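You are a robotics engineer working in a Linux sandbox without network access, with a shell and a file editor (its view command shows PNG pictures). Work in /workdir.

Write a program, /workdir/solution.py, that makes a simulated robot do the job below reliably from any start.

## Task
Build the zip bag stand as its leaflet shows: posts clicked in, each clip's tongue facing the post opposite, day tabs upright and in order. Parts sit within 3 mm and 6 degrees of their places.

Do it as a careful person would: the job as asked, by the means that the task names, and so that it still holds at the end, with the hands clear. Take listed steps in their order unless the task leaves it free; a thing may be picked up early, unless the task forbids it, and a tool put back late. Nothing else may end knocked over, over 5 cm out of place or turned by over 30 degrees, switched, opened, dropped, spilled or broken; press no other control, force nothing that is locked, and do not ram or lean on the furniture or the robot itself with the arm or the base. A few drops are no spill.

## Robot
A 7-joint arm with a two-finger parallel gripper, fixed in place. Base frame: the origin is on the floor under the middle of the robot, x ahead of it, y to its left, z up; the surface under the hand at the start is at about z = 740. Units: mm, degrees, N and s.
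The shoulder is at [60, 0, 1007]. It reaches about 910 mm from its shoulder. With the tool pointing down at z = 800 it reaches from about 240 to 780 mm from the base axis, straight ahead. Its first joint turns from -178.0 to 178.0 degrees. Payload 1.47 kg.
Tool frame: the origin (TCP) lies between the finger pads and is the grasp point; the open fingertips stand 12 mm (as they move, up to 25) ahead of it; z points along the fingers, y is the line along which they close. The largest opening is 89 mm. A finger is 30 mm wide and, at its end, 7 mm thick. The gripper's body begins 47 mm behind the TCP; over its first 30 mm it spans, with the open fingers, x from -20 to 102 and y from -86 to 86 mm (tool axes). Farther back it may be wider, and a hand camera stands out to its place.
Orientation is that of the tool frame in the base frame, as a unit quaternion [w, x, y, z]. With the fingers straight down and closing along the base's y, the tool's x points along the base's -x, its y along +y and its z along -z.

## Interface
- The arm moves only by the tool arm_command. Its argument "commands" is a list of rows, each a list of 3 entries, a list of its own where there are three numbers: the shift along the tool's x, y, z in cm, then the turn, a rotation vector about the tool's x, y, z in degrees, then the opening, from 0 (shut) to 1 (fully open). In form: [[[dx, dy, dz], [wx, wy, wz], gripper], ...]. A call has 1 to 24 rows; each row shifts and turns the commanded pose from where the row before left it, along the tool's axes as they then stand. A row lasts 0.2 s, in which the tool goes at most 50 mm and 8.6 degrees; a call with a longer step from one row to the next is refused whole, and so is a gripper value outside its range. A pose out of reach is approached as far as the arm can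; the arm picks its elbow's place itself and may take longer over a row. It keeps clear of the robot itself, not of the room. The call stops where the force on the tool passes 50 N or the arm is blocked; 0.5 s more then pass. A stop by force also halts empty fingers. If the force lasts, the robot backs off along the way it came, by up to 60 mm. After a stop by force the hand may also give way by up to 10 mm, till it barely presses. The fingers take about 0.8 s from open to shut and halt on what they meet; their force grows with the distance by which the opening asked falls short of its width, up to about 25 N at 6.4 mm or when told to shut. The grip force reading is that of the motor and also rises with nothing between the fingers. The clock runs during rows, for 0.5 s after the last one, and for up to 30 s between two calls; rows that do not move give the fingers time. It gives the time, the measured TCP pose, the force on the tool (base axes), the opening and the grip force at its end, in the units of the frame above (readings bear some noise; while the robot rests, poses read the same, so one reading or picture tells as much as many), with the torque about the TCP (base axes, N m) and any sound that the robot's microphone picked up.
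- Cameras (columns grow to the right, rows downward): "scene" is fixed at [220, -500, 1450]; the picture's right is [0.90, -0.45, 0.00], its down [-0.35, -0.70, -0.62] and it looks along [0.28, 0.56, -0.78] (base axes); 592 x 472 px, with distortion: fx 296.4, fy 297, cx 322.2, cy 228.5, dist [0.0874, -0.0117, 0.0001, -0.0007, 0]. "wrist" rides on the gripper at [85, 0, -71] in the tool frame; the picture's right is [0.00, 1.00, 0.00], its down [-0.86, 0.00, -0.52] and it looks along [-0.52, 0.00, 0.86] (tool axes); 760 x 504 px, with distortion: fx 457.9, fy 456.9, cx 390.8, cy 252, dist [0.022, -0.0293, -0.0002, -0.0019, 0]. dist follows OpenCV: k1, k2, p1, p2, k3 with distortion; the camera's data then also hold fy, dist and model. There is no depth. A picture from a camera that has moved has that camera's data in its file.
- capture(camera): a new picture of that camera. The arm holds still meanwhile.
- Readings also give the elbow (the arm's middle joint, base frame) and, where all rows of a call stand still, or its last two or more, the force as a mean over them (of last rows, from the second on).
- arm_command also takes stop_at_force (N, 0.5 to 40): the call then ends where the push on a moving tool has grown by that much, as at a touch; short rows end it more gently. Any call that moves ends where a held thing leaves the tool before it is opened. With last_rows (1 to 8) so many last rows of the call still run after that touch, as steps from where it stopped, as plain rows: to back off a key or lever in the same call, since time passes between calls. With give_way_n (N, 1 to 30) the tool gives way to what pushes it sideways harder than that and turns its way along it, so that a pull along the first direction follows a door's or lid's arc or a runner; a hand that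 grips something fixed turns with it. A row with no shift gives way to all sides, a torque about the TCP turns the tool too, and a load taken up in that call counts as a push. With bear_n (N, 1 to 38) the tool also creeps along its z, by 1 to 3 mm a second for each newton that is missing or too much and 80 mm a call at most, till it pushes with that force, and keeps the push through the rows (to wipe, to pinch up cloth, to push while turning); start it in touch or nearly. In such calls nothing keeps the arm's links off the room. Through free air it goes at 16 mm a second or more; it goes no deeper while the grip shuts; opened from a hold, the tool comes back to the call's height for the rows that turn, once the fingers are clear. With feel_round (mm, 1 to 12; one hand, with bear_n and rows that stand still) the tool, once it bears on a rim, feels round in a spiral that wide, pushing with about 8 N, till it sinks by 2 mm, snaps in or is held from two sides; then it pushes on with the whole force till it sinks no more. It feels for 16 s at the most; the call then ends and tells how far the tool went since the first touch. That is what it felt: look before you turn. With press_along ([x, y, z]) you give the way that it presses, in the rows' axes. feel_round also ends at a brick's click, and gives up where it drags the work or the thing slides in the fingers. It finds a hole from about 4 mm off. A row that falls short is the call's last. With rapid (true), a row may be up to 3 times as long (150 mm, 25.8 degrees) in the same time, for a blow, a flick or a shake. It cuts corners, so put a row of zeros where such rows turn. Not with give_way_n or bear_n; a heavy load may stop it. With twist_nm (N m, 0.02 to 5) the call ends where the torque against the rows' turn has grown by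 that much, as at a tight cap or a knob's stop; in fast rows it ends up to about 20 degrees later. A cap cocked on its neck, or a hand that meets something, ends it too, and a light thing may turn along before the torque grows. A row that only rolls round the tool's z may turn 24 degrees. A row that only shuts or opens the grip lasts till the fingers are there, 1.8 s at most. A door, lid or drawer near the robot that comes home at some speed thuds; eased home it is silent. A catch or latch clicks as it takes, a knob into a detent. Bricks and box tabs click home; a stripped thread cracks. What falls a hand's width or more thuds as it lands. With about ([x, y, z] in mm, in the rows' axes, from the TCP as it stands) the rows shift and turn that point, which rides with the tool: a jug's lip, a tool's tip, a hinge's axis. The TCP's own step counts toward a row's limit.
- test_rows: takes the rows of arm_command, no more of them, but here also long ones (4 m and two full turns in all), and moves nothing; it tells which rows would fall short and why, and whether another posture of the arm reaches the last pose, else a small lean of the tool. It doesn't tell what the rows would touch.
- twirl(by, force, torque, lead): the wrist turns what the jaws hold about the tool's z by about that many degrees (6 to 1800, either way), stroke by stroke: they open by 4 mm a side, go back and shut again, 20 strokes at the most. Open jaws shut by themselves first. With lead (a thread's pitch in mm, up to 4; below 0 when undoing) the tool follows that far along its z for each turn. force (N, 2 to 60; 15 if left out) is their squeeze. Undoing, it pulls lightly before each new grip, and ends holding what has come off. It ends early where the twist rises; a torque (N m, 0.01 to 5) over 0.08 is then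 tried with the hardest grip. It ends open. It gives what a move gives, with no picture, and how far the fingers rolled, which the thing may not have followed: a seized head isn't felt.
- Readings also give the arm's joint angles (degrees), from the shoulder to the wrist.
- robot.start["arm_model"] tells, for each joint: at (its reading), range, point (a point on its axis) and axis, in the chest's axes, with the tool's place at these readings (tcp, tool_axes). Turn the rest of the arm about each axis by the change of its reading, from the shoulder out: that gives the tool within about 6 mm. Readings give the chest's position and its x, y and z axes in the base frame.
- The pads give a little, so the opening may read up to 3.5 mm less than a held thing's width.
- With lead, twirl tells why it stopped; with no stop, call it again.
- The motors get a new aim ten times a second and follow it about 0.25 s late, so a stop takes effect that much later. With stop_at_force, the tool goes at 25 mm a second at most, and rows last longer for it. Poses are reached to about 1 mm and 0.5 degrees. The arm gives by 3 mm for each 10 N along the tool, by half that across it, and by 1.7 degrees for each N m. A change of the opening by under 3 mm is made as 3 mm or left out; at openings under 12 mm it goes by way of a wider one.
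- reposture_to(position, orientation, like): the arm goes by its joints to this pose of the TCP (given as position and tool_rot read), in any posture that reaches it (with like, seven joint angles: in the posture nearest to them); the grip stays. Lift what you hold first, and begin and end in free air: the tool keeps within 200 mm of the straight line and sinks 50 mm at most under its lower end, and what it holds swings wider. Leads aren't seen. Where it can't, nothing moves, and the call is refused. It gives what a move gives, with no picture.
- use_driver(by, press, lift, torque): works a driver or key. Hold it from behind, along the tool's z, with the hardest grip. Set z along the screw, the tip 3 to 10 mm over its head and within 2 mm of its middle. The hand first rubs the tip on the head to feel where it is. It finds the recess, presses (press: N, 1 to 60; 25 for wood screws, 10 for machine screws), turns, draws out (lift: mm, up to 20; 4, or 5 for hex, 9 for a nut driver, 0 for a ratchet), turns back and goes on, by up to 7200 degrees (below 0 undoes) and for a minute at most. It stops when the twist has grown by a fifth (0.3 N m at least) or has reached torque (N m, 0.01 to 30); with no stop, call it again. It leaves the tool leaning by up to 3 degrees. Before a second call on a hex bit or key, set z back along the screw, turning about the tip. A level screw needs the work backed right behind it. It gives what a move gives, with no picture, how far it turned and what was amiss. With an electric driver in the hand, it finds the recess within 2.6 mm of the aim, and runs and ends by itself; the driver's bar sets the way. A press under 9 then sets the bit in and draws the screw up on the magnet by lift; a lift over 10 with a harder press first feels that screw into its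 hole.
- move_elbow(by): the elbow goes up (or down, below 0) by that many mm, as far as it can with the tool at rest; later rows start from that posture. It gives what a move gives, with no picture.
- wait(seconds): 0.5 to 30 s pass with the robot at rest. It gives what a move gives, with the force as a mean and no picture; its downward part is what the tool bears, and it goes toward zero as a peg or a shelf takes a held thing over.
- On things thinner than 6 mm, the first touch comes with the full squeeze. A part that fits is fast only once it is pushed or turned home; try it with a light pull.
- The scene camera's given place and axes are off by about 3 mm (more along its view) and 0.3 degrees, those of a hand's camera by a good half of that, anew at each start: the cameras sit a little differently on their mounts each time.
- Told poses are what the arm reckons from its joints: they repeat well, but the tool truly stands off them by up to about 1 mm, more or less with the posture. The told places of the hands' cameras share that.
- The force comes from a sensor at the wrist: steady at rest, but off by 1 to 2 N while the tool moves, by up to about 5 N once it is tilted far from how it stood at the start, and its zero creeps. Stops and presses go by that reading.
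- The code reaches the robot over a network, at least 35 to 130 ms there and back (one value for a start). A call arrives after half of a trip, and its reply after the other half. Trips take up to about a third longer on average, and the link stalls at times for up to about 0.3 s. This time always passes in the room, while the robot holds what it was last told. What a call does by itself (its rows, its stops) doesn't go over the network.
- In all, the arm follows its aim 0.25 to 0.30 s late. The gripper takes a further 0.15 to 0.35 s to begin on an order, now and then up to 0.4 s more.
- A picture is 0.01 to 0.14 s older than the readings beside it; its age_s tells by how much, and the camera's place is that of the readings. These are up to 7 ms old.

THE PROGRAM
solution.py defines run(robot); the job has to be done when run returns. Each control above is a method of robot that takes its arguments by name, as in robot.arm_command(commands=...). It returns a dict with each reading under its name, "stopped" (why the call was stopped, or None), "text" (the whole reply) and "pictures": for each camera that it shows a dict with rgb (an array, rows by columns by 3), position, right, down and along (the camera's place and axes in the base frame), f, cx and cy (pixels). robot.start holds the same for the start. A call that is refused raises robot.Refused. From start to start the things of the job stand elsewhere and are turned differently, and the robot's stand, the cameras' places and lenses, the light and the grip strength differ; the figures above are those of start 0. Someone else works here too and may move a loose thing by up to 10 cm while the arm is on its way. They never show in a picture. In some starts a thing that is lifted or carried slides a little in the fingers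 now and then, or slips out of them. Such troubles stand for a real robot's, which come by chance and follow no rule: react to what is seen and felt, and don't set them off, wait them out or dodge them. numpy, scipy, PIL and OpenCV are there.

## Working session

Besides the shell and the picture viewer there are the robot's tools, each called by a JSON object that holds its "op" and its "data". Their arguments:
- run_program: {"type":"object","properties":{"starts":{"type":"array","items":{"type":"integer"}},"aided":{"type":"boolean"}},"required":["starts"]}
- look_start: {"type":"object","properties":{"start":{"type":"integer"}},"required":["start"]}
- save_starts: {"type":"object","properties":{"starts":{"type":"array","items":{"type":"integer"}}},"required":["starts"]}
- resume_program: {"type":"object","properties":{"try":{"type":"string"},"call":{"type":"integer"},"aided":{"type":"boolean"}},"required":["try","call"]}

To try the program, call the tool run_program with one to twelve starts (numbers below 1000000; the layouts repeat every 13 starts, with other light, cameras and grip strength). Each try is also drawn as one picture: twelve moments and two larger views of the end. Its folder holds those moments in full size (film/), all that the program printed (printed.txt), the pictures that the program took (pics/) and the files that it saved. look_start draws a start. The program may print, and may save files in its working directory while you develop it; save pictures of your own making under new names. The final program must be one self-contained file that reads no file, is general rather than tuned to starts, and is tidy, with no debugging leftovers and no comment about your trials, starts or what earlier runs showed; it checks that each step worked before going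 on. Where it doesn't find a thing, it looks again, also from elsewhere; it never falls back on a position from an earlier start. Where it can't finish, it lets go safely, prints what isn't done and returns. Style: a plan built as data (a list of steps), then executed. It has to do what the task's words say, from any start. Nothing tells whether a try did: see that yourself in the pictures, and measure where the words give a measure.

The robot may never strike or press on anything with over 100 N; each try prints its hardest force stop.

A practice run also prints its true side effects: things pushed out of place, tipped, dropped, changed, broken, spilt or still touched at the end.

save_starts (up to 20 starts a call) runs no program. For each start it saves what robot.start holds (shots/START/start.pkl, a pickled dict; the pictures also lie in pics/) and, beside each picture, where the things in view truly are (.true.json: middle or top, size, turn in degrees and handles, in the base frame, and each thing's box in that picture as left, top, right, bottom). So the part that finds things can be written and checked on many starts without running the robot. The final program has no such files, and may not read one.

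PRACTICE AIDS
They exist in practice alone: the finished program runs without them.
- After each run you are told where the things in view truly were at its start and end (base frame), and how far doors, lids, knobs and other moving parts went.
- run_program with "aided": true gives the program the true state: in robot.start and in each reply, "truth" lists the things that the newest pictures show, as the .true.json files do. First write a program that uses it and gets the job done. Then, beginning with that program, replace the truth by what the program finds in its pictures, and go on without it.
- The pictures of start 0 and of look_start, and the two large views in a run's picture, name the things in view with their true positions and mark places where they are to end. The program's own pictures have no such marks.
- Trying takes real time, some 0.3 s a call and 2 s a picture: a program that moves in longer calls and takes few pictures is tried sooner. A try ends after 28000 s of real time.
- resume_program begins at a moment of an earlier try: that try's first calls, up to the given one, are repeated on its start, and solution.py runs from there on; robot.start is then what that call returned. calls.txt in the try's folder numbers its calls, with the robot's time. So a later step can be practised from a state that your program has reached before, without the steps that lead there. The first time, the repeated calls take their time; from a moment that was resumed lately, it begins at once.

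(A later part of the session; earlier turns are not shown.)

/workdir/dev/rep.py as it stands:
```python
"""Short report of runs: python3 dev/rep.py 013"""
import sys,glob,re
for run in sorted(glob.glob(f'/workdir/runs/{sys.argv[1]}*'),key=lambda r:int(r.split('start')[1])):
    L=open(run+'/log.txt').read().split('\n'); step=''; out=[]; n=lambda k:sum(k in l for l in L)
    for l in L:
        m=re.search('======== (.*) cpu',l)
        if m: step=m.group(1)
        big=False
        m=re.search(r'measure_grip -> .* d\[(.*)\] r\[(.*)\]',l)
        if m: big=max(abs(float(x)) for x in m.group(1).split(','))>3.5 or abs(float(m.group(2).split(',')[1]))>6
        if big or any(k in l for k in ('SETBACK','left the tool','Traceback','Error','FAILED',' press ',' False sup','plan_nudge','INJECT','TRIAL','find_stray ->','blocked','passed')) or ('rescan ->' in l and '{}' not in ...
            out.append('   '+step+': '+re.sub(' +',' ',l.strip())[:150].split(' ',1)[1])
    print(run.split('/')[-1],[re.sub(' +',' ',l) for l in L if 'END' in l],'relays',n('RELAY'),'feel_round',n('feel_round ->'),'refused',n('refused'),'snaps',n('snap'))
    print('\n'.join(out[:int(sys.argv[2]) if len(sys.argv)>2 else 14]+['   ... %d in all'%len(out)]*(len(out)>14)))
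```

{"op": "run_program", "data": {"starts": [117,118,119,120,121,122,123,124,125,126,127,129]}}

```text
start 117: the program ran to its end; ended at 893 s after 587 calls; force stops 0; side effects: none; picture: runs/029_start117/film.png
truly, at the start (base frame, mm): grey rail middle [718.0, -132.0, 747.0], turned -91.0 degrees; grey rail middle [769.0, -171.0, 747.0], turned -89.0 degrees; green bag clip middle [567.0, -364.0, 753.0], turned -13.0 degrees; green bag clip middle [754.0, -400.0, 753.0], turned 47.0 degrees; green bag clip middle [596.0, -498.0, 753.0], turned -105.0 degrees; green bag clip middle [640.0, -375.0, 753.0], turned 146.0 degrees; green bag clip middle [512.0, -417.0, 753.0], turned -169.0 degrees; green bag clip middle [420.0, -298.0, 753.0], turned 96.0 degrees; yellow day tab middle [735.0, 95.0, 769.0], turned -90.0 degrees; red day tab middle [773.0, 95.0, 769.0], turned -90.0 degrees; blue day tab middle [697.0, 95.0, 769.0], turned -90.0 degrees; white post middle [699.0, 188.0, 749.0], turned -174.0 degrees; white post middle [471.0, 62.0, 749.0], turned -150.0 degrees; white post middle [545.0, 62.0, 813.0], turned 87.0 degrees; white post middle [387.0, 174.0, 749.0], turned 180.0 degrees; white post middle [438.0, -158.0, 749.0], turned 30.0 degrees
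truly, at the end (base frame, mm): grey rail middle [718.0, -132.0, 747.0], turned -91.0 degrees; grey rail middle [769.0, -171.0, 747.0], turned -89.0 degrees; green bag clip middle [567.0, -364.0, 753.0], turned -13.0 degrees; green bag clip middle [754.0, -400.0, 753.0], turned 47.0 degrees; green bag clip middle [596.0, -498.0, 753.0], turned -105.0 degrees; green bag clip middle [640.0, -375.0, 753.0], turned 146.0 degrees; green bag clip middle [512.0, -417.0, 753.0], turned -169.0 degrees; green bag clip middle [420.0, -298.0, 753.0], turned 96.0 degrees; yellow day tab middle [735.0, 95.0, 769.0], turned -90.0 degrees; red day tab middle [773.0, 95.0, 769.0], turned -90.0 degrees; blue day tab middle [697.0, 95.0, 769.0], turned -90.0 degrees; white post middle [699.0, 156.0, 759.0], turned 15.0 degrees; white post middle [653.0, -150.0, 823.0], turned 90.0 degrees; white post middle [653.0, -35.0, 823.0], turned 90.0 degrees; white post middle [557.0, -35.0, 823.0], turned 90.0 degrees; white post middle [653.0, -265.0, 823.0], turned 90.0 degrees
Not done: front right post, back rail, front rail, back left

start 118: the program ran to its end; ended at 1338 s after 651 calls; force stops 0; side effects: none; picture: runs/029_start118/film.png
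truly, at the start (base frame, mm): grey rail middle [721.0, -43.0, 747.0], turned -89.0 degrees; grey rail middle [775.0, -50.0, 747.0], turned -90.0 degrees; green bag clip middle [749.0, -286.0, 753.0], turned -45.0 degrees; green bag clip middle [663.0, -353.0, 753.0], turned -98.0 degrees; green bag clip middle [449.0, -371.0, 753.0], turned -61.0 degrees; green bag clip middle [565.0, -271.0, 753.0], turned -177.0 degrees; green bag clip middle [672.0, -262.0, 753.0], turned -24.0 degrees; green bag clip middle [542.0, -343.0, 753.0], turned 154.0 degrees; yellow day tab middle [725.0, 191.0, 769.0], turned -92.0 degrees; red day tab middle [763.0, 190.0, 769.0], turned -92.0 degrees; blue day tab middle [687.0, 193.0, 769.0], turned -92.0 degrees; white post middle [470.0, 284.0, 749.0], turned -77.0 degrees; white post middle [674.0, 270.0, 749.0], turned 62.0 degrees; white post middle [829.0, 283.0, 749.0], turned 7.0 degrees; white post middle [396.0, 33.0, 749.0], turned 132.0 degrees; white post middle [357.0, 205.0, 749.0], turned -114.0 degrees
truly, at the end (base frame, mm): grey rail middle [653.0, -49.0, 821.0], turned -90.0 degrees; grey rail middle [557.0, -49.0, 821.0], turned -90.0 degrees; green bag clip middle [560.0, -164.0, 880.0], turned 90.0 degrees; green bag clip middle [560.0, -50.0, 880.0], turned 90.0 degrees; green bag clip middle [560.0, 65.0, 880.0], turned 90.0 degrees; green bag clip middle [649.0, -49.0, 880.0], turned -90.0 degrees; green bag clip middle [648.0, 65.0, 880.0], turned -89.0 degrees; green bag clip middle [648.0, -164.0, 880.0], turned -90.0 degrees; yellow day tab middle [524.0, 65.0, 781.0], turned -89.0 degrees; red day tab middle [525.0, -50.0, 781.0], turned -89.0 degrees; blue day tab middle [524.0, -164.0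, 781.0], turned -89.0 degrees; white post middle [652.0, -50.0, 823.0], turned 90.0 degrees; white post middle [556.0, -50.0, 823.0], turned -89.0 degrees; white post middle [557.0, -165.0, 823.0], turned 90.0 degrees; white post middle [653.0, -165.0, 823.0], turned 90.0 degrees; white post middle [556.0, 65.0, 823.0], turned -90.0 degrees
The stand is built.

start 119: the program ran to its end; ended at 1378 s after 696 calls; force stops 0; side effects: none; picture: runs/029_start119/film.png
truly, at the start (base frame, mm): grey rail middle [719.0, -252.0, 747.0], turned -85.0 degrees; grey rail middle [775.0, -250.0, 747.0], turned -90.0 degrees; green bag clip middle [516.0, -569.0, 753.0], turned 101.0 degrees; green bag clip middle [517.0, -510.0, 753.0], turned 69.0 degrees; green bag clip middle [609.0, -581.0, 753.0], turned -68.0 degrees; green bag clip middle [589.0, -503.0, 753.0], turned -90.0 degrees; green bag clip middle [465.0, -449.0, 753.0], turned 99.0 degrees; green bag clip middle [377.0, -547.0, 753.0], turned 83.0 degrees; yellow day tab middle [735.0, -5.0, 769.0], turned -90.0 degrees; red day tab middle [773.0, -5.0, 769.0], turned -90.0 degrees; blue day tab middle [697.0, -5.0, 769.0], turned -90.0 degrees; white post middle [636.0, 89.0, 749.0], turned 48.0 degrees; white post middle [376.0, -20.0, 749.0], turned -130.0 degrees; white post middle [842.0, 31.0, 749.0], turned -17.0 degrees; white post middle [376.0, -230.0, 749.0], turned -129.0 degrees; white post middle [713.0, 65.0, 749.0], turned -126.0 degrees
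truly, at the end (base frame, mm): grey rail middle [654.0, -251.0, 821.0], turned -90.0 degrees; grey rail middle [557.0, -249.0, 821.0], turned -90.0 degrees; green bag clip middle [561.0, -250.0, 880.0], turned 90.0 degrees; green bag clip middle [649.0, -250.0, 880.0], turned -90.0 degrees; green bag clip middle [561.0, -365.0, 880.0], turned 90.0 degrees; green bag clip middle [649.0, -365.0, 880.0], turned -90.0 degrees; green bag clip middle [649.0, -135.0, 880.0], turned -90.0 degrees; green bag clip middle [561.0, -135.0, 880.0], turned 90.0 degrees; yellow day tab middle [525.0, -134.0, 781.0], turned -90.0 degrees; red day tab middle [525.0, -250.0, 781.0], turned -90.0 degrees; blue day tab middle [525.0, -365.0, 781.0], turned -90.0 degrees; white post middle [557.0, -135.0, 823.0], turned 90.0 degrees; white post middle [653.0, -250.0, 823.0], turned 90.0 degrees; white post middle [557.0, -365.0, 823.0], turned 91.0 degrees; white post middle [653.0, -365.0, 823.0], turned 90.0 degrees; white post middle [557.0, -250.0, 823.0], turned 90.0 degrees
The stand is built.

start 120: the program ran to its end; ended at 1262 s after 660 calls; force stops 0; side effects: none; picture: runs/029_start120/film.png
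truly, at the start (base frame, mm): grey rail middle [719.0, -257.0, 747.0], turned -87.0 degrees; grey rail middle [787.0, -281.0, 747.0], turned -92.0 degrees; green bag clip middle [534.0, -490.0, 753.0], turned -80.0 degrees; green bag clip middle [327.0, -423.0, 753.0], turned 160.0 degrees; green bag clip middle [403.0, -216.0, 753.0], turned 99.0 degrees; green bag clip middle [661.0, -479.0, 753.0], turned 34.0 degrees; green bag clip middle [438.0, -161.0, 753.0], turned 130.0 degrees; green bag clip middle [481.0, -560.0, 753.0], turned -18.0 degrees; yellow day tab middle [735.0, -5.0, 769.0], turned -90.0 degrees; red day tab middle [773.0, -5.0, 769.0], turned -90.0 degrees; blue day tab middle [697.0, -5.0, 769.0], turned -90.0 degrees; white post middle [651.0, -62.0, 805.0], turned -101.0 degrees; white post middle [776.0, 89.0, 749.0], turned 81.0 degrees; white post middle [347.0, -18.0, 749.0], turned -121.0 degrees; white post middle [530.0, 95.0, 750.0], turned 57.0 degrees; white post middle [753.0, -78.0, 749.0], turned -104.0 degrees
truly, at the end (base frame, mm): grey rail middle [654.0, -250.0, 821.0], turned -90.0 degrees; grey rail middle [558.0, -249.0, 821.0], turned -90.0 degrees; green bag clip middle [561.0, -136.0, 880.0], turned 90.0 degrees; green bag clip middle [649.0, -365.0, 880.0], turned -90.0 degrees; green bag clip middle [649.0, -250.0, 880.0], turned -90.0 degrees; green bag clip middle [561.0, -365.0, 880.0], turned 90.0 degrees; green bag clip middle [649.0, -135.0, 880.0], turned -90.0 degrees; green bag clip middle [561.0, -250.0, 880.0], turned 90.0 degrees; yellow day tab middle [525.0, -136.0, 781.0], turned -90.0 degrees; red day tab middle [525.0, -250.0, 781.0], turned -90.0 degrees; blue day tab middle [525.0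, -365.0, 781.0], turned -89.0 degrees; white post middle [653.0, -135.0, 823.0], turned 90.0 degrees; white post middle [557.0, -250.0, 823.0], turned 90.0 degrees; white post middle [557.0, -135.0, 823.0], turned 90.0 degrees; white post middle [653.0, -365.0, 823.0], turned 90.0 degrees; white post middle [653.0, -250.0, 823.0], turned 90.0 degrees
The stand is built.

start 121: the program ran to its end; ended at 1213 s after 667 calls; force stops 0; side effects: none; picture: runs/029_start121/film.png
truly, at the start (base frame, mm): grey rail middle [703.0, -163.0, 747.0], turned -91.0 degrees; grey rail middle [771.0, -155.0, 747.0], turned -92.0 degrees; green bag clip middle [492.0, -463.0, 753.0], turned 156.0 degrees; green bag clip middle [572.0, -459.0, 753.0], turned -143.0 degrees; green bag clip middle [655.0, -381.0, 753.0], turned -129.0 degrees; green bag clip middle [461.0, -287.0, 753.0], turned -81.0 degrees; green bag clip middle [582.0, -376.0, 753.0], turned 77.0 degrees; green bag clip middle [734.0, -398.0, 753.0], turned -156.0 degrees; yellow day tab middle [735.0, 95.0, 769.0], turned -90.0 degrees; red day tab middle [773.0, 95.0, 769.0], turned -90.0 degrees; blue day tab middle [697.0, 95.0, 769.0], turned -90.0 degrees; white post middle [817.0, 176.0, 749.0], turned -86.0 degrees; white post middle [439.0, 108.0, 749.0], turned -56.0 degrees; white post middle [740.0, 21.0, 749.0], turned -92.0 degrees; white post middle [883.0, 50.0, 749.0], turned -119.0 degrees; white post middle [605.0, 185.0, 749.0], turned 72.0 degrees
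truly, at the end (base frame, mm): grey rail middle [653.0, -150.0, 821.0], turned -90.0 degrees; grey rail middle [557.0, -151.0, 821.0], turned -90.0 degrees; green bag clip middle [649.0, -150.0, 880.0], turned -90.0 degrees; green bag clip middle [561.0, -151.0, 880.0], turned 90.0 degrees; green bag clip middle [649.0, -265.0, 880.0], turned -90.0 degrees; green bag clip middle [649.0, -35.0, 880.0], turned -90.0 degrees; green bag clip middle [561.0, -35.0, 880.0], turned 90.0 degrees; green bag clip middle [561.0, -265.0, 880.0], turned 90.0 degrees; yellow day tab middle [526.0, -35.0, 781.0], turned -90.0 degrees; red day tab middle [525.0, -150.0, 781.0], turned -90.0 degrees; blue day tab middle [526.0, -264.0, 781.0], turned -90.0 degrees; white post middle [557.0, -150.0, 823.0], turned 90.0 degrees; white post middle [653.0, -265.0, 823.0], turned 90.0 degrees; white post middle [653.0, -150.0, 823.0], turned 90.0 degrees; white post middle [557.0, -265.0, 823.0], turned 90.0 degrees; white post middle [557.0, -35.0, 823.0], turned 90.0 degrees
The stand is built.

start 122: the program ran to its end; ended at 1506 s after 821 calls; force stops 0; side effects: none; picture: runs/029_start122/film.png
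truly, at the start (base frame, mm): grey rail middle [721.0, -257.0, 747.0], turned -84.0 degrees; grey rail middle [775.0, -250.0, 747.0], turned -90.0 degrees; green bag clip middle [712.0, -423.0, 753.0], turned 174.0 degrees; green bag clip middle [621.0, -538.0, 753.0], turned 108.0 degrees; green bag clip middle [466.0, -289.0, 753.0], turned -143.0 degrees; green bag clip middle [771.0, -460.0, 753.0], turned -96.0 degrees; green bag clip middle [460.0, -385.0, 753.0], turned 167.0 degrees; green bag clip middle [505.0, -555.0, 753.0], turned -178.0 degrees; yellow day tab middle [735.0, 38.0, 769.0], turned -114.0 degrees; red day tab middle [770.0, 23.0, 769.0], turned -114.0 degrees; blue day tab middle [700.0, 54.0, 769.0], turned -114.0 degrees; white post middle [457.0, -205.0, 749.0], turned 30.0 degrees; white post middle [367.0, 33.0, 749.0], turned -19.0 degrees; white post middle [473.0, -30.0, 749.0], turned 44.0 degrees; white post middle [438.0, -81.0, 749.0], turned 47.0 degrees; white post middle [757.0, -64.0, 749.0], turned -110.0 degrees
truly, at the end (base frame, mm): grey rail middle [653.0, -251.0, 821.0], turned -90.0 degrees; grey rail middle [557.0, -250.0, 821.0], turned -90.0 degrees; green bag clip middle [560.0, -251.0, 880.0], turned 90.0 degrees; green bag clip middle [649.0, -136.0, 880.0], turned -90.0 degrees; green bag clip middle [561.0, -365.0, 880.0], turned 90.0 degrees; green bag clip middle [561.0, -135.0, 880.0], turned 90.0 degrees; yellow day tab middle [525.0, -135.0, 781.0], turned -90.0 degrees; red day tab middle [525.0, -250.0, 781.0], turned -90.0 degrees; blue day tab middle [525.0, -365.0, 781.0], turned -90.0 degrees; white post middle [653.0, -135.0, 823.0], turned 90.0 degrees; white post middle [557.0,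 -365.0, 823.0], turned 90.0 degrees; white post middle [653.0, -365.0, 823.0], turned 90.0 degrees; white post middle [653.0, -250.0, 823.0], turned 90.0 degrees; white post middle [557.0, -135.0, 823.0], turned 90.0 degrees; white post middle [557.0, -250.0, 823.0], turned 90.0 degrees; grey post holder middle [580.0, 5.0, 755.0], turned -90.0 degrees
The stand is built.

start 123: the program ran to its end; ended at 1846 s after 1001 calls; force stops 0; side effects: none; picture: runs/029_start123/film.png
truly, at the start (base frame, mm): grey rail middle [715.0, -157.0, 747.0], turned -89.0 degrees; grey rail middle [775.0, -198.0, 747.0], turned -86.0 degrees; green bag clip middle [373.0, -372.0, 753.0], turned 8.0 degrees; green bag clip middle [601.0, -454.0, 753.0], turned 8.0 degrees; green bag clip middle [458.0, -231.0, 753.0], turned -55.0 degrees; green bag clip middle [391.0, -438.0, 753.0], turned 64.0 degrees; green bag clip middle [561.0, -379.0, 753.0], turned 81.0 degrees; green bag clip middle [459.0, -295.0, 753.0], turned -50.0 degrees; yellow day tab middle [735.0, 95.0, 769.0], turned -90.0 degrees; red day tab middle [773.0, 95.0, 769.0], turned -90.0 degrees; blue day tab middle [697.0, 95.0, 769.0], turned -90.0 degrees; white post middle [899.0, 120.0, 749.0], turned 162.0 degrees; white post middle [729.0, 187.0, 749.0], turned -129.0 degrees; white post middle [497.0, 147.0, 749.0], turned -3.0 degrees; white post middle [539.0, 212.0, 749.0], turned -114.0 degrees; white post middle [392.0, 87.0, 749.0], turned -173.0 degrees
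truly, at the end (base frame, mm): grey rail middle [655.0, -150.0, 821.0], turned -90.0 degrees; grey rail middle [559.0, -150.0, 821.0], turned -90.0 degrees; green bag clip middle [650.0, -265.0, 880.0], turned -90.0 degrees; green bag clip middle [562.0, -265.0, 880.0], turned 89.0 degrees; green bag clip middle [651.0, -34.0, 880.0], turned -90.0 degrees; green bag clip middle [562.0, -149.0, 880.0], turned 91.0 degrees; green bag clip middle [563.0, -35.0, 880.0], turned 90.0 degrees; green bag clip middle [651.0, -150.0, 880.0], turned -90.0 degrees; yellow day tab middle [527.0, -34.0, 781.0], turned -91.0 degrees; red day tab middle [526.0, -150.0, 781.0], turned -90.0 degrees; blue day tab middle [527.0, -264.0, 781.0], turned -90.0 degrees; white post middle [558.0, -265.0, 823.0], turned 90.0 degrees; white post middle [559.0, -150.0, 823.0], turned 91.0 degrees; white post middle [654.0, -265.0, 823.0], turned 90.0 degrees; white post middle [559.0, -35.0, 823.0], turned 90.0 degrees; white post middle [655.0, -150.0, 823.0], turned 90.0 degrees
The stand is built.

start 124: the program ran to its end; ended at 1938 s after 1003 calls; force stops 0; side effects: none; picture: runs/029_start124/film.png
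truly, at the start (base frame, mm): grey rail middle [715.0, -77.0, 747.0], turned -89.0 degrees; grey rail middle [770.0, -38.0, 747.0], turned -92.0 degrees; green bag clip middle [366.0, -98.0, 753.0], turned 116.0 degrees; green bag clip middle [439.0, -132.0, 753.0], turned 65.0 degrees; green bag clip middle [606.0, -326.0, 753.0], turned 52.0 degrees; green bag clip middle [456.0, -364.0, 753.0], turned -18.0 degrees; green bag clip middle [674.0, -367.0, 753.0], turned 68.0 degrees; green bag clip middle [730.0, -254.0, 753.0], turned -5.0 degrees; yellow day tab middle [735.0, 195.0, 769.0], turned -90.0 degrees; red day tab middle [773.0, 195.0, 769.0], turned -90.0 degrees; blue day tab middle [697.0, 195.0, 769.0], turned -90.0 degrees; white post middle [412.0, 226.0, 749.0], turned -3.0 degrees; white post middle [400.0, 67.0, 749.0], turned -99.0 degrees; white post middle [719.0, 285.0, 749.0], turned -95.0 degrees; white post middle [565.0, 292.0, 749.0], turned -110.0 degrees; white post middle [703.0, 117.0, 805.0], turned 63.0 degrees
truly, at the end (base frame, mm): grey rail middle [652.0, -51.0, 821.0], turned -90.0 degrees; grey rail middle [556.0, -51.0, 821.0], turned -90.0 degrees; green bag clip middle [558.0, -165.0, 880.0], turned 90.0 degrees; green bag clip middle [646.0, -165.0, 880.0], turned -89.0 degrees; green bag clip middle [648.0, -51.0, 880.0], turned -90.0 degrees; green bag clip middle [648.0, 64.0, 880.0], turned -90.0 degrees; green bag clip middle [559.0, -51.0, 880.0], turned 90.0 degrees; green bag clip middle [560.0, 65.0, 880.0], turned 90.0 degrees; yellow day tab middle [525.0, 65.0, 781.0], turned -90.0 degrees; red day tab middle [523.0, -50.0, 781.0], turned -90.0 degrees; blue day tab middle [522.0, -164.0, 781.0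], turned -90.0 degrees; white post middle [651.0, -51.0, 823.0], turned -90.0 degrees; white post middle [556.0, 65.0, 823.0], turned 90.0 degrees; white post middle [555.0, -50.0, 823.0], turned -90.0 degrees; white post middle [650.0, -166.0, 823.0], turned 90.0 degrees; white post middle [652.0, 64.0, 823.0], turned 90.0 degrees
The stand is built.

start 125: the program ran to its end; ended at 1397 s after 733 calls; force stops 0; side effects: none; picture: runs/029_start125/film.png
truly, at the start (base frame, mm): grey rail middle [721.0, -131.0, 747.0], turned -87.0 degrees; grey rail middle [773.0, -122.0, 747.0], turned -90.0 degrees; green bag clip middle [376.0, -119.0, 753.0], turned 16.0 degrees; green bag clip middle [450.0, -254.0, 753.0], turned 116.0 degrees; green bag clip middle [400.0, -434.0, 753.0], turned 55.0 degrees; green bag clip middle [550.0, -411.0, 753.0], turned 166.0 degrees; green bag clip middle [470.0, -489.0, 753.0], turned -142.0 degrees; green bag clip middle [686.0, -368.0, 753.0], turned 29.0 degrees; yellow day tab middle [742.0, 87.0, 769.0], turned -90.0 degrees; red day tab middle [780.0, 87.0, 769.0], turned -90.0 degrees; blue day tab middle [704.0, 87.0, 769.0], turned -90.0 degrees; white post middle [732.0, 162.0, 749.0], turned -149.0 degrees; white post middle [667.0, 182.0, 749.0], turned 39.0 degrees; white post middle [600.0, 202.0, 750.0], turned 51.0 degrees; white post middle [451.0, -143.0, 749.0], turned 163.0 degrees; white post middle [329.0, -1.0, 749.0], turned 31.0 degrees
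truly, at the end (base frame, mm): grey rail middle [652.0, -151.0, 821.0], turned -90.0 degrees; grey rail middle [556.0, -151.0, 821.0], turned -90.0 degrees; green bag clip middle [649.0, -150.0, 880.0], turned -90.0 degrees; green bag clip middle [649.0, -265.0, 880.0], turned -90.0 degrees; green bag clip middle [561.0, -150.0, 880.0], turned 90.0 degrees; green bag clip middle [561.0, -35.0, 880.0], turned 88.0 degrees; green bag clip middle [561.0, -265.0, 880.0], turned 90.0 degrees; green bag clip middle [649.0, -34.0, 880.0], turned -90.0 degrees; yellow day tab middle [525.0, -36.0, 781.0], turned -90.0 degrees; red day tab middle [524.0, -151.0, 781.0], turned -90.0 degrees; blue day tab middle [525.0, -266.0, 781.0], turned -91.0 degrees; white post middle [557.0, -35.0, 823.0], turned -90.0 degrees; white post middle [557.0, -150.0, 823.0], turned 90.0 degrees; white post middle [557.0, -265.0, 823.0], turned 90.0 degrees; white post middle [653.0, -265.0, 823.0], turned 90.0 degrees; white post middle [653.0, -35.0, 823.0], turned 90.0 degrees
The stand is built.

start 126: the program ran to its end; ended at 1178 s after 617 calls; force stops 0; side effects: none; picture: runs/029_start126/film.png
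truly, at the start (base frame, mm): grey rail middle [720.0, -150.0, 747.0], turned -90.0 degrees; grey rail middle [788.0, -123.0, 747.0], turned -90.0 degrees; green bag clip middle [426.0, -319.0, 753.0], turned -23.0 degrees; green bag clip middle [417.0, -244.0, 753.0], turned 165.0 degrees; green bag clip middle [609.0, -418.0, 753.0], turned 96.0 degrees; green bag clip middle [692.0, -473.0, 753.0], turned 113.0 degrees; green bag clip middle [774.0, -389.0, 753.0], turned 164.0 degrees; green bag clip middle [451.0, -482.0, 753.0], turned -85.0 degrees; yellow day tab middle [735.0, 95.0, 769.0], turned -90.0 degrees; red day tab middle [773.0, 95.0, 769.0], turned -90.0 degrees; blue day tab middle [697.0, 95.0, 769.0], turned -90.0 degrees; white post middle [387.0, 44.0, 749.0], turned 7.0 degrees; white post middle [424.0, 86.0, 749.0], turned -9.0 degrees; white post middle [407.0, -151.0, 749.0], turned 118.0 degrees; white post middle [654.0, 177.0, 751.0], turned -155.0 degrees; white post middle [527.0, 183.0, 750.0], turned -105.0 degrees
truly, at the end (base frame, mm): grey rail middle [654.0, -150.0, 821.0], turned -90.0 degrees; grey rail middle [558.0, -149.0, 821.0], turned -90.0 degrees; green bag clip middle [649.0, -150.0, 880.0], turned -91.0 degrees; green bag clip middle [649.0, -35.0, 880.0], turned -90.0 degrees; green bag clip middle [650.0, -265.0, 880.0], turned -90.0 degrees; green bag clip middle [561.0, -149.0, 880.0], turned 89.0 degrees; green bag clip middle [562.0, -264.0, 880.0], turned 90.0 degrees; green bag clip middle [561.0, -35.0, 880.0], turned 90.0 degrees; yellow day tab middle [525.0, -35.0, 781.0], turned -90.0 degrees; red day tab middle [525.0, -150.0, 781.0], turned -89.0 degrees; blue day tab middle [526.0,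 -264.0, 781.0], turned -91.0 degrees; white post middle [654.0, -265.0, 823.0], turned 90.0 degrees; white post middle [557.0, -35.0, 823.0], turned 89.0 degrees; white post middle [653.0, -150.0, 823.0], turned 90.0 degrees; white post middle [558.0, -265.0, 823.0], turned 90.0 degrees; white post middle [557.0, -150.0, 823.0], turned 88.0 degrees
The stand is built.

start 127: the program ran to its end; ended at 1338 s after 750 calls; force stops 0; side effects: none; picture: runs/029_start127/film.png
truly, at the start (base frame, mm): grey rail middle [707.0, -150.0, 747.0], turned -90.0 degrees; grey rail middle [756.0, -158.0, 747.0], turned -89.0 degrees; green bag clip middle [477.0, -172.0, 753.0], turned 179.0 degrees; green bag clip middle [731.0, -474.0, 753.0], turned -133.0 degrees; green bag clip middle [638.0, -404.0, 753.0], turned -48.0 degrees; green bag clip middle [579.0, -479.0, 753.0], turned 166.0 degrees; green bag clip middle [480.0, -471.0, 753.0], turned 32.0 degrees; green bag clip middle [429.0, -268.0, 753.0], turned 49.0 degrees; yellow day tab middle [718.0, 99.0, 769.0], turned -85.0 degrees; red day tab middle [756.0, 102.0, 769.0], turned -85.0 degrees; blue day tab middle [680.0, 95.0, 769.0], turned -85.0 degrees; white post middle [553.0, 201.0, 751.0], turned -180.0 degrees; white post middle [422.0, 15.0, 749.0], turned -79.0 degrees; white post middle [836.0, 101.0, 749.0], turned 140.0 degrees; white post middle [496.0, 142.0, 753.0], turned -13.0 degrees; white post middle [816.0, 208.0, 749.0], turned 79.0 degrees
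truly, at the end (base frame, mm): grey rail middle [652.0, -148.0, 821.0], turned -90.0 degrees; grey rail middle [555.0, -148.0, 821.0], turned -90.0 degrees; green bag clip middle [647.0, -33.0, 880.0], turned -89.0 degrees; green bag clip middle [833.0, -546.0, 753.0], turned 119.0 degrees; green bag clip middle [648.0, -264.0, 880.0], turned -90.0 degrees; green bag clip middle [560.0, -148.0, 880.0], turned 90.0 degrees; green bag clip middle [559.0, -34.0, 880.0], turned 90.0 degrees; green bag clip middle [648.0, -149.0, 880.0], turned -90.0 degrees; yellow day tab middle [718.0, 99.0, 769.0], turned -85.0 degrees; red day tab middle [756.0, 102.0, 769.0], turned -85.0 degrees; blue day tab middle [680.0, 95.0, 769.0], turned -85.0 degrees; white post middle [652.0, -148.0, 823.0], turned 90.0 degrees; white post middle [653.0, -263.0, 823.0], turned 90.0 degrees; white post middle [557.0, -264.0, 823.0], turned 90.0 degrees; white post middle [651.0, -33.0, 823.0], turned 91.0 degrees; white post middle [556.0, -149.0, 823.0], turned -90.0 degrees
Not done: front right clip, MON tab, TUE tab, WED tab, the l

start 129: the program ran to its end; ended at 1952 s after 1040 calls; force stops 0; side effects: none; picture: runs/029_start129/film.png
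truly, at the start (base frame, mm): grey rail middle [706.0, -244.0, 747.0], turned 92.0 degrees; grey rail middle [758.0, -52.0, 747.0], turned -90.0 degrees; green bag clip middle [588.0, -324.0, 753.0], turned -178.0 degrees; green bag clip middle [355.0, -191.0, 753.0], turned 48.0 degrees; green bag clip middle [414.0, -44.0, 753.0], turned -166.0 degrees; green bag clip middle [538.0, -422.0, 753.0], turned -62.0 degrees; green bag clip middle [469.0, -130.0, 753.0], turned 11.0 degrees; green bag clip middle [428.0, -233.0, 753.0], turned -59.0 degrees; yellow day tab middle [785.0, 187.0, 769.0], turned -71.0 degrees; red day tab middle [821.0, 199.0, 769.0], turned -71.0 degrees; blue day tab middle [749.0, 174.0, 769.0], turned -71.0 degrees; white post middle [494.0, 303.0, 805.0], turned 159.0 degrees; white post middle [707.0, -17.0, 749.0], turned 175.0 degrees; white post middle [645.0, 291.0, 749.0], turned 22.0 degrees; white post middle [308.0, 74.0, 749.0], turned 43.0 degrees; white post middle [445.0, 62.0, 749.0], turned 150.0 degrees
truly, at the end (base frame, mm): grey rail middle [557.0, -49.0, 821.0], turned 90.0 degrees; grey rail middle [653.0, -49.0, 821.0], turned -90.0 degrees; green bag clip middle [561.0, -49.0, 880.0], turned 90.0 degrees; green bag clip middle [649.0, -164.0, 880.0], turned -90.0 degrees; green bag clip middle [649.0, -49.0, 880.0], turned -90.0 degrees; green bag clip middle [561.0, -165.0, 880.0], turned 90.0 degrees; green bag clip middle [649.0, 65.0, 880.0], turned -90.0 degrees; green bag clip middle [561.0, 66.0, 880.0], turned 90.0 degrees; yellow day tab middle [525.0, 65.0, 781.0], turned -90.0 degrees; red day tab middle [525.0, -50.0, 781.0], turned -89.0 degrees; blue day tab middle [525.0, -165.0, 781.0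], turned -90.0 degrees; white post middle [653.0, 65.0, 823.0], turned 90.0 degrees; white post middle [557.0, -50.0, 823.0], turned 90.0 degrees; white post middle [557.0, -165.0, 823.0], turned 90.0 degrees; white post middle [557.0, 65.0, 823.0], turned 90.0 degrees; white post middle [653.0, -165.0, 823.0], turned 90.0 degrees
The stand is built.
```

```bash
cd /workdir; cp -r src tmp/src_v8; python3 dev/rep.py 029 30 | grep -v measure_grip | cut -c1-190
```

```text
029_start117 [' 893.2 c587 END cpu 245 rss 553'] relays 3 feel_round 0 refused 0 snaps 5
   front middle post: c212 glide -> short [-0.1 -0.1 -0. ] F[0.3 0.1 0. ] w0.0 {'stop_at_force': 7} STOP stopped in row 15: the held thing left the tool; t
   front middle post: c212 !! lift SETBACK the post slipped out
   front middle post: c247 find_stray -> pic 76 at [702. 150. 765.] 12 views suspect | post [699.2 155.6 759.2] t98 y15 lacking []
   front right post: c291 plan_nudge None
   front right post: c291 !! choose SETBACK no post can be taken
   front right post: c389 plan_nudge None
   front right post: c389 !! choose SETBACK no post can be taken
   front right post: c489 plan_nudge None
   front right post: c489 !! choose SETBACK no post can be taken
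   front right post: c586 plan_nudge None
   front right post: c586 !! choose SETBACK no post can be taken
029_start118 ['1338.0 c651 END cpu 206 rss 480'] relays 2 feel_round 9 refused 5 snaps 6
   front right post: c257 plan_nudge (False, array([-48., -6., -0.]), array([813., 279., 749.]), array([ 0.5, 0.2, -0.9]))
   front right post: c262 !! nudge SETBACK the post had to be moved into the open
   front right post: c283 find_stray -> pic 77 at [804. 282. 749.] 9 views doubted post | post [803.8 282.1 749. ] t93 y175 lacking []
   front right post: c304 !! seat SETBACK the part did not find its seat
029_start119 ['1378.3 c696 END cpu 177 rss 480'] relays 5 feel_round 3 refused 15 snaps 6
   WED tab: c654 sighted -> WED tab False sup 0.84 d[1.79, 0.37, -0.38] r[-0.0, 5.5, 0.0]
   WED tab: c654 !! inspect SETBACK not in its seat: WED tab
029_start120 ['1261.9 c660 END cpu 205 rss 485'] relays 2 feel_round 4 refused 18 snaps 6
   front right post: c229 plan_nudge (True, array([-0., 80., 0.]), array([828., 45., 750.]), array([ 0.4, -0.2, -0.9]))
   front right post: c237 !! nudge SETBACK the post had to be moved into the open
   front right post: c257 find_stray -> pic 71 at [827. 39. 749.] 9 views doubted post | post [826.9 39.2 748.8] t93 y64 lacking []
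   TUE tab: c585 sighted -> TUE tab False sup 0.73 d[-1.38, -0.21, 0.95] r[-0.0, -7.1, -0.0]
029_start121 ['1212.6 c667 END cpu 122 rss 365'] relays 3 feel_round 3 refused 13 snaps 6
   back middle clip: c384 !! pick SETBACK the fingers did not close squarely on the clip
   back middle clip: c410 find_stray -> pic 100 at [ 645. -447. 754.] 11 views doubted clip | clip [ 645.3 -447.2 753.3] t1 y90 lacking []
029_start122 ['1506.0 c821 END cpu 368 rss 692'] relays 2 feel_round 3 refused 26 snaps 6
   back right post: c152 !! line_up SETBACK the part or the base has shifted
   back right post: c154 !! line_up SETBACK the grip does not suit the seat
   back right post: c166 !! lay_down SETBACK the post is not seen where it was laid
   back right post: c205 find_stray -> pic 71 at [366. 220. 749.] 12 views doubted post | post [365.8 219.9 748.6] t92 y90 lacking []
   back right post: c215 reposture_to thud, thud the held thing left the tool; the commanded pose is now the measured one
   back right post: c216 !! lay_down SETBACK the held thing left the tool; the commanded pose is now the measured one
   back right post: c216 !! recover SETBACK the post slipped out
   back right post: c254 find_stray -> pic 89 at [ 383. -203. 749.] 12 views doubted post | post [ 383.2 -203.3 748.7] t92 y-4 lacking []
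   back right post: c292 find_stray -> pic 107 at [ 383. -204. 748.] 12 views doubted post | post [ 383.2 -203.3 748.9] t92 y-4 lacking []
   back right clip: c505 !! pick SETBACK the clip lies otherwise than it seemed
   WED tab: c760 sighted -> MON tab False sup 0.78 d[2.17, -0.64, 0.01] r[0.0, 7.0, 0.1]
   WED tab: c760 !! inspect SETBACK not in its seat: MON tab
   MON tab: c791 sighted -> MON tab False sup 0.61 d[-2.6, 0.69, 0.7] r[-0.4, -7.2, 0.0]
   ... 18 in all
029_start123 ['1846.1 c1001 END cpu 310 rss 477'] relays 7 feel_round 6 refused 9 snaps 6
   back left post: c96 glide -> short [-1.3 0.1 45.9] F[-0.1 0.2 -0.1] w0.0 {'stop_at_force': 7} STOP stopped in row 5: the held thing left the tool; th
   back left post: c96 !! lift SETBACK the post slipped out
   back left post: c128 find_stray -> pic 56 at [746. 20. 749.] 12 views doubted post | post [745.6 20.4 749.3] t92 y72 lacking []
   back left post: c136 glide -> short [-1.2 1.1 0.3] F[-0.2 0.2 -0.3] w0.0 {'stop_at_force': 7} STOP stopped in row 15: the held thing left the tool; t
   back left post: c136 !! lift SETBACK the post slipped out
   back left post: c168 find_stray -> pic 72 at [739. -4. 749.] 12 views doubted post | post [738.8 -3.1 749.5] t92 y-107 lacking []
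   front left post: c316 sighted -> front left post False sup 0.85 d[4.01, 0.35, -1.52] r[-0.3, -0.5, -0.3]
   front middle post: c357 !! pick SETBACK the post is not where it was seen
   front middle post: c398 find_stray -> pic 126 at [379. 22. 748.] 12 views doubted post | post [379.6 22.6 748.6] t92 y180 lacking []
   front right post: c423 plan_nudge (True, array([-60., 104., 0.]), array([840., 223., 749.]), array([ 0.6, 0.4, -0.7]))
   front right post: c432 !! nudge SETBACK the post had to be moved into the open
   front right post: c452 find_stray -> pic 139 at [840. 222. 749.] 8 views doubted post | post [840.4 222.2 748.6] t94 y162 lacking []
   front right post: c480 glide -> short [ 0. -0.6 49.1] F[ 0.4 -0.3 -0.8] w0.0 {'stop_at_force': 7} STOP stopped in row 5: the held thing left the tool; th
   front right post: c480 !! lift SETBACK the post slipped out
   front right post: c523 find_stray -> pic 161 at [380. -2. 748.] 12 views doubted post | post [380.4 -2.4 748.9] t92 y1 lacking []
   front rail: c599 !! seat SETBACK the part did not find its seat
   WED tab: c841 !! pick SETBACK the WED tab lies otherwise than it seemed
   WED tab: c866 !! seat SETBACK the part did not find its seat
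   WED tab: c877 !! seat SETBACK the part did not find its seat
   WED tab: c935 find_stray -> pic 232 at [385. -0. 741.] 12 views doubted WED tab | WED tab [385.5 0.3 742.2] t90 y89 lacking []
   ... 24 in all
029_start124 ['1937.8 c1003 END cpu 284 rss 485'] relays 4 feel_round 3 refused 10 snaps 6
   front right post: c296 !! line_up SETBACK the grip does not suit the seat
   front right post: c298 !! line_up SETBACK the grip does not suit the seat
   front right post: c337 !! line_up SETBACK the grip does not suit the seat
   front right post: c339 !! line_up SETBACK the grip does not suit the seat
   front right post: c387 find_stray -> pic 105 at [381. 61. 748.] 12 views doubted post | post [381.2 61. 748.8] t92 y90 lacking []
   front rail: c448 glide -> short [-2.3 0.4 -1.6] F[0.5 0. 0.3] w0.0 {'stop_at_force': 7} STOP stopped in row 15: the held thing left the tool; t
   front rail: c448 !! lift SETBACK the rail slipped out
   front rail: c476 find_stray -> pic 127 at [772. -37. 747.] 12 views doubted rail | rail [772.1 -37.2 746.9] t2 y-94 lacking []
   back left clip: c509 glide -> short [-0.5 -0.1 30.2] F[ 0.4 -0.1 0.5] w0.0 {'stop_at_force': 7} STOP stopped in row 9: the held thing left the tool; th
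   back left clip: c509 !! lift SETBACK the clip slipped out
   back left clip: c559 find_stray -> pic 150 at [364. -98. 753.] 12 views doubted clip | clip [364.7 -97.9 753.2] t1 y114 lacking []
   WED tab: c832 sighted -> MON tab False sup 0.82 d[1.81, -0.47, 0.16] r[-0.2, 6.8, 0.0]
   WED tab: c832 !! inspect SETBACK not in its seat: MON tab
   MON tab: c849 !! locate_base SETBACK the base is not where it was seen
   MON tab: c881 !! locate_base SETBACK the base is not where it was seen
   MON tab: c894 !! lay_down SETBACK the MON tab is not seen where it was laid
   MON tab: c930 find_stray -> pic 223 at [ 370. -300. 742.] 12 views doubted MON tab | MON tab [ 370.8 -299.9 742. ] t89 y90 lacking []
   ... 22 in all
029_start125 ['1397.2 c733 END cpu 283 rss 431'] relays 2 feel_round 4 refused 10 snaps 6
   back left post: c97 !! pick SETBACK the fingers did not close squarely on the post
   back left post: c141 find_stray -> pic 57 at [435. -58. 748.] 12 views doubted post | post [434.8 -58.3 748.2] t92 y154 lacking []
   back right post: c198 !! line_up SETBACK the grip does not suit the seat
   back right post: c200 !! line_up SETBACK the grip does not suit the seat
   back right post: c211 !! lay_down SETBACK the post is not seen where it was laid
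   back right post: c248 find_stray -> pic 85 at [331. 39. 749.] 12 views doubted post | post [331.4 39.1 748.5] t92 y-90 lacking []
   WED tab: c689 sighted -> TUE tab False sup 0.74 d[2.41, -0.53, -0.35] r[0.4, 7.7, 0.5]
   WED tab: c689 !! inspect SETBACK not in its seat: TUE tab
029_start126 ['1177.9 c617 END cpu 182 rss 452'] relays 1 feel_round 7 refused 8 snaps 6
   front rail: c292 glide -> short [-1.2 1.4 49.6] F[-0.5 0.3 0.5] w0.0 {'stop_at_force': 7} STOP stopped in row 5: the held thing left the tool; th
   front rail: c292 !! lift SETBACK the rail slipped out
   front rail: c316 find_stray -> pic 83 at [ 789. -122. 747.] 11 views doubted rail | rail [ 788.9 -122. 747.5] t2 y-90 lacking []
029_start127 ['1338.2 c750 END cpu 284 rss 489'] relays 3 feel_round 2 refused 2 snaps 6
   : c88 survey -> {'post': 5} err [-0.0, -0.03, -0.05, -0.02, 0.05, 0.03, -0.0, 0.41, -0.16, 0.55, -0.1, 0.03, -0.03] base [ 593.6 -149.4 740. ] r[ 
   back left post: c96 !! pick SETBACK the fingers did not close squarely on the post
   back left post: c135 find_stray -> pic 59 at [347. 51. 749.] 12 views doubted post | post [347.3 50.5 749. ] t92 y-63 lacking []
   back left post: c154 find_stray -> pic 68 at [496. 143. 750.] 12 views doubted post | post [496.9 142.1 752.4] t93 y-13 lacking []
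   front right clip: c529 !! line_up SETBACK the grip does not suit the seat
   front right clip: c531 glide -> short [ 0.3 0.4 16.4] F[ 0.5 -0.3 -0.4] w0.0 {'stop_at_force': 12} STOP stopped in row 9: the held thing left the tool; th
   front right clip: c531 !! line_up SETBACK the grip does not suit the seat
   front right clip: c531 !! recover SETBACK the clip slipped out
   front right clip: c552 find_stray -> pic 138 at [ 833. -545. 754.] 8 views doubted clip | clip [ 832.8 -545.2 754.7] t178 y119 lacking []
   front right clip: c552 plan_nudge None
   front right clip: c552 !! choose SETBACK no clip can be taken
   front right clip: c645 plan_nudge None
   front right clip: c645 !! choose SETBACK no clip can be taken
   front right clip: c749 plan_nudge None
   front right clip: c749 !! choose SETBACK no clip can be taken
   ... 16 in all
029_start129 ['1952.1 c1040 END cpu 317 rss 370'] relays 8 feel_round 1 refused 14 snaps 6
   back left post: c130 !! lay_down SETBACK the post is not seen where it was laid
   back left post: c166 find_stray -> pic 63 at [ 566. -305. 749.] 12 views doubted post | post [ 566.5 -304.3 748.8] t93 y-97 lacking []
   back left post: c178 find_stray -> pic 68 at [ 596. -340. 754.] 12 views doubted clip | clip [ 595.9 -339.8 753.4] t1 y-176 lacking []
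   front left post: c278 !! pick SETBACK the post is not where it was seen
   front left post: c314 find_stray -> pic 99 at [316. 14. 749.] 10 views doubted post | post [316.5 14. 748.4] t92 y47 lacking []
   front left post: c344 reposture_to None the held thing left the tool; the commanded pose is now the measured one
   front left post: c345 !! line_up SETBACK the held thing left the tool; the commanded pose is now the measured one
   front left post: c345 !! recover SETBACK the post slipped out
   front left post: c385 find_stray -> pic 122 at [517. 108. 761.] 12 views suspect | lacking ['post']
   front left post: c385 rescan -> {'post': 5}
   front left post: c418 find_stray -> pic 137 at [621. 54. 774.] 12 views suspect | post [620.1 15.9 766.8] t92 y4 lacking []
   front left post: c438 !! lay_down SETBACK the post is not seen where it was laid
   front left post: c477 find_stray -> pic 158 at [380. 100. 748.] 12 views doubted post | post [379.8 100.6 748.8] t92 y-180 lacking []
   front right post: c564 !! lay_down SETBACK the post is not seen where it was laid
   front right post: c603 find_stray -> pic 190 at [379. 100. 748.] 12 views doubted post | post [379.5 100.2 748.8] t92 y-0 lacking []
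   back rail: c641 !! lift SETBACK the rail caught on something
   back rail: c672 find_stray -> pic 209 at [ 728. -243. 747.] 12 views doubted rail | rail [ 728.5 -242.3 746.9] t2 y92 lacking []
   MON tab: c898 sighted -> MON tab False sup 0.00 d[0.0, 0.0, 0.0] r[0.0, 0.0, 0.0]
   MON tab: c915 sighted -> MON tab False sup 0.00 d[0.0, 0.0, 0.0] r[0.0, 0.0, 0.0]
   MON tab: c915 !! inspect SETBACK not in its seat: MON tab
   MON tab: c953 find_stray -> pic 267 at [526. 65. 781.] 12 views doubted MON tab | MON tab [525.5 64.2 781.5] t0 y-90 lacking []
   ... 24 in all
```

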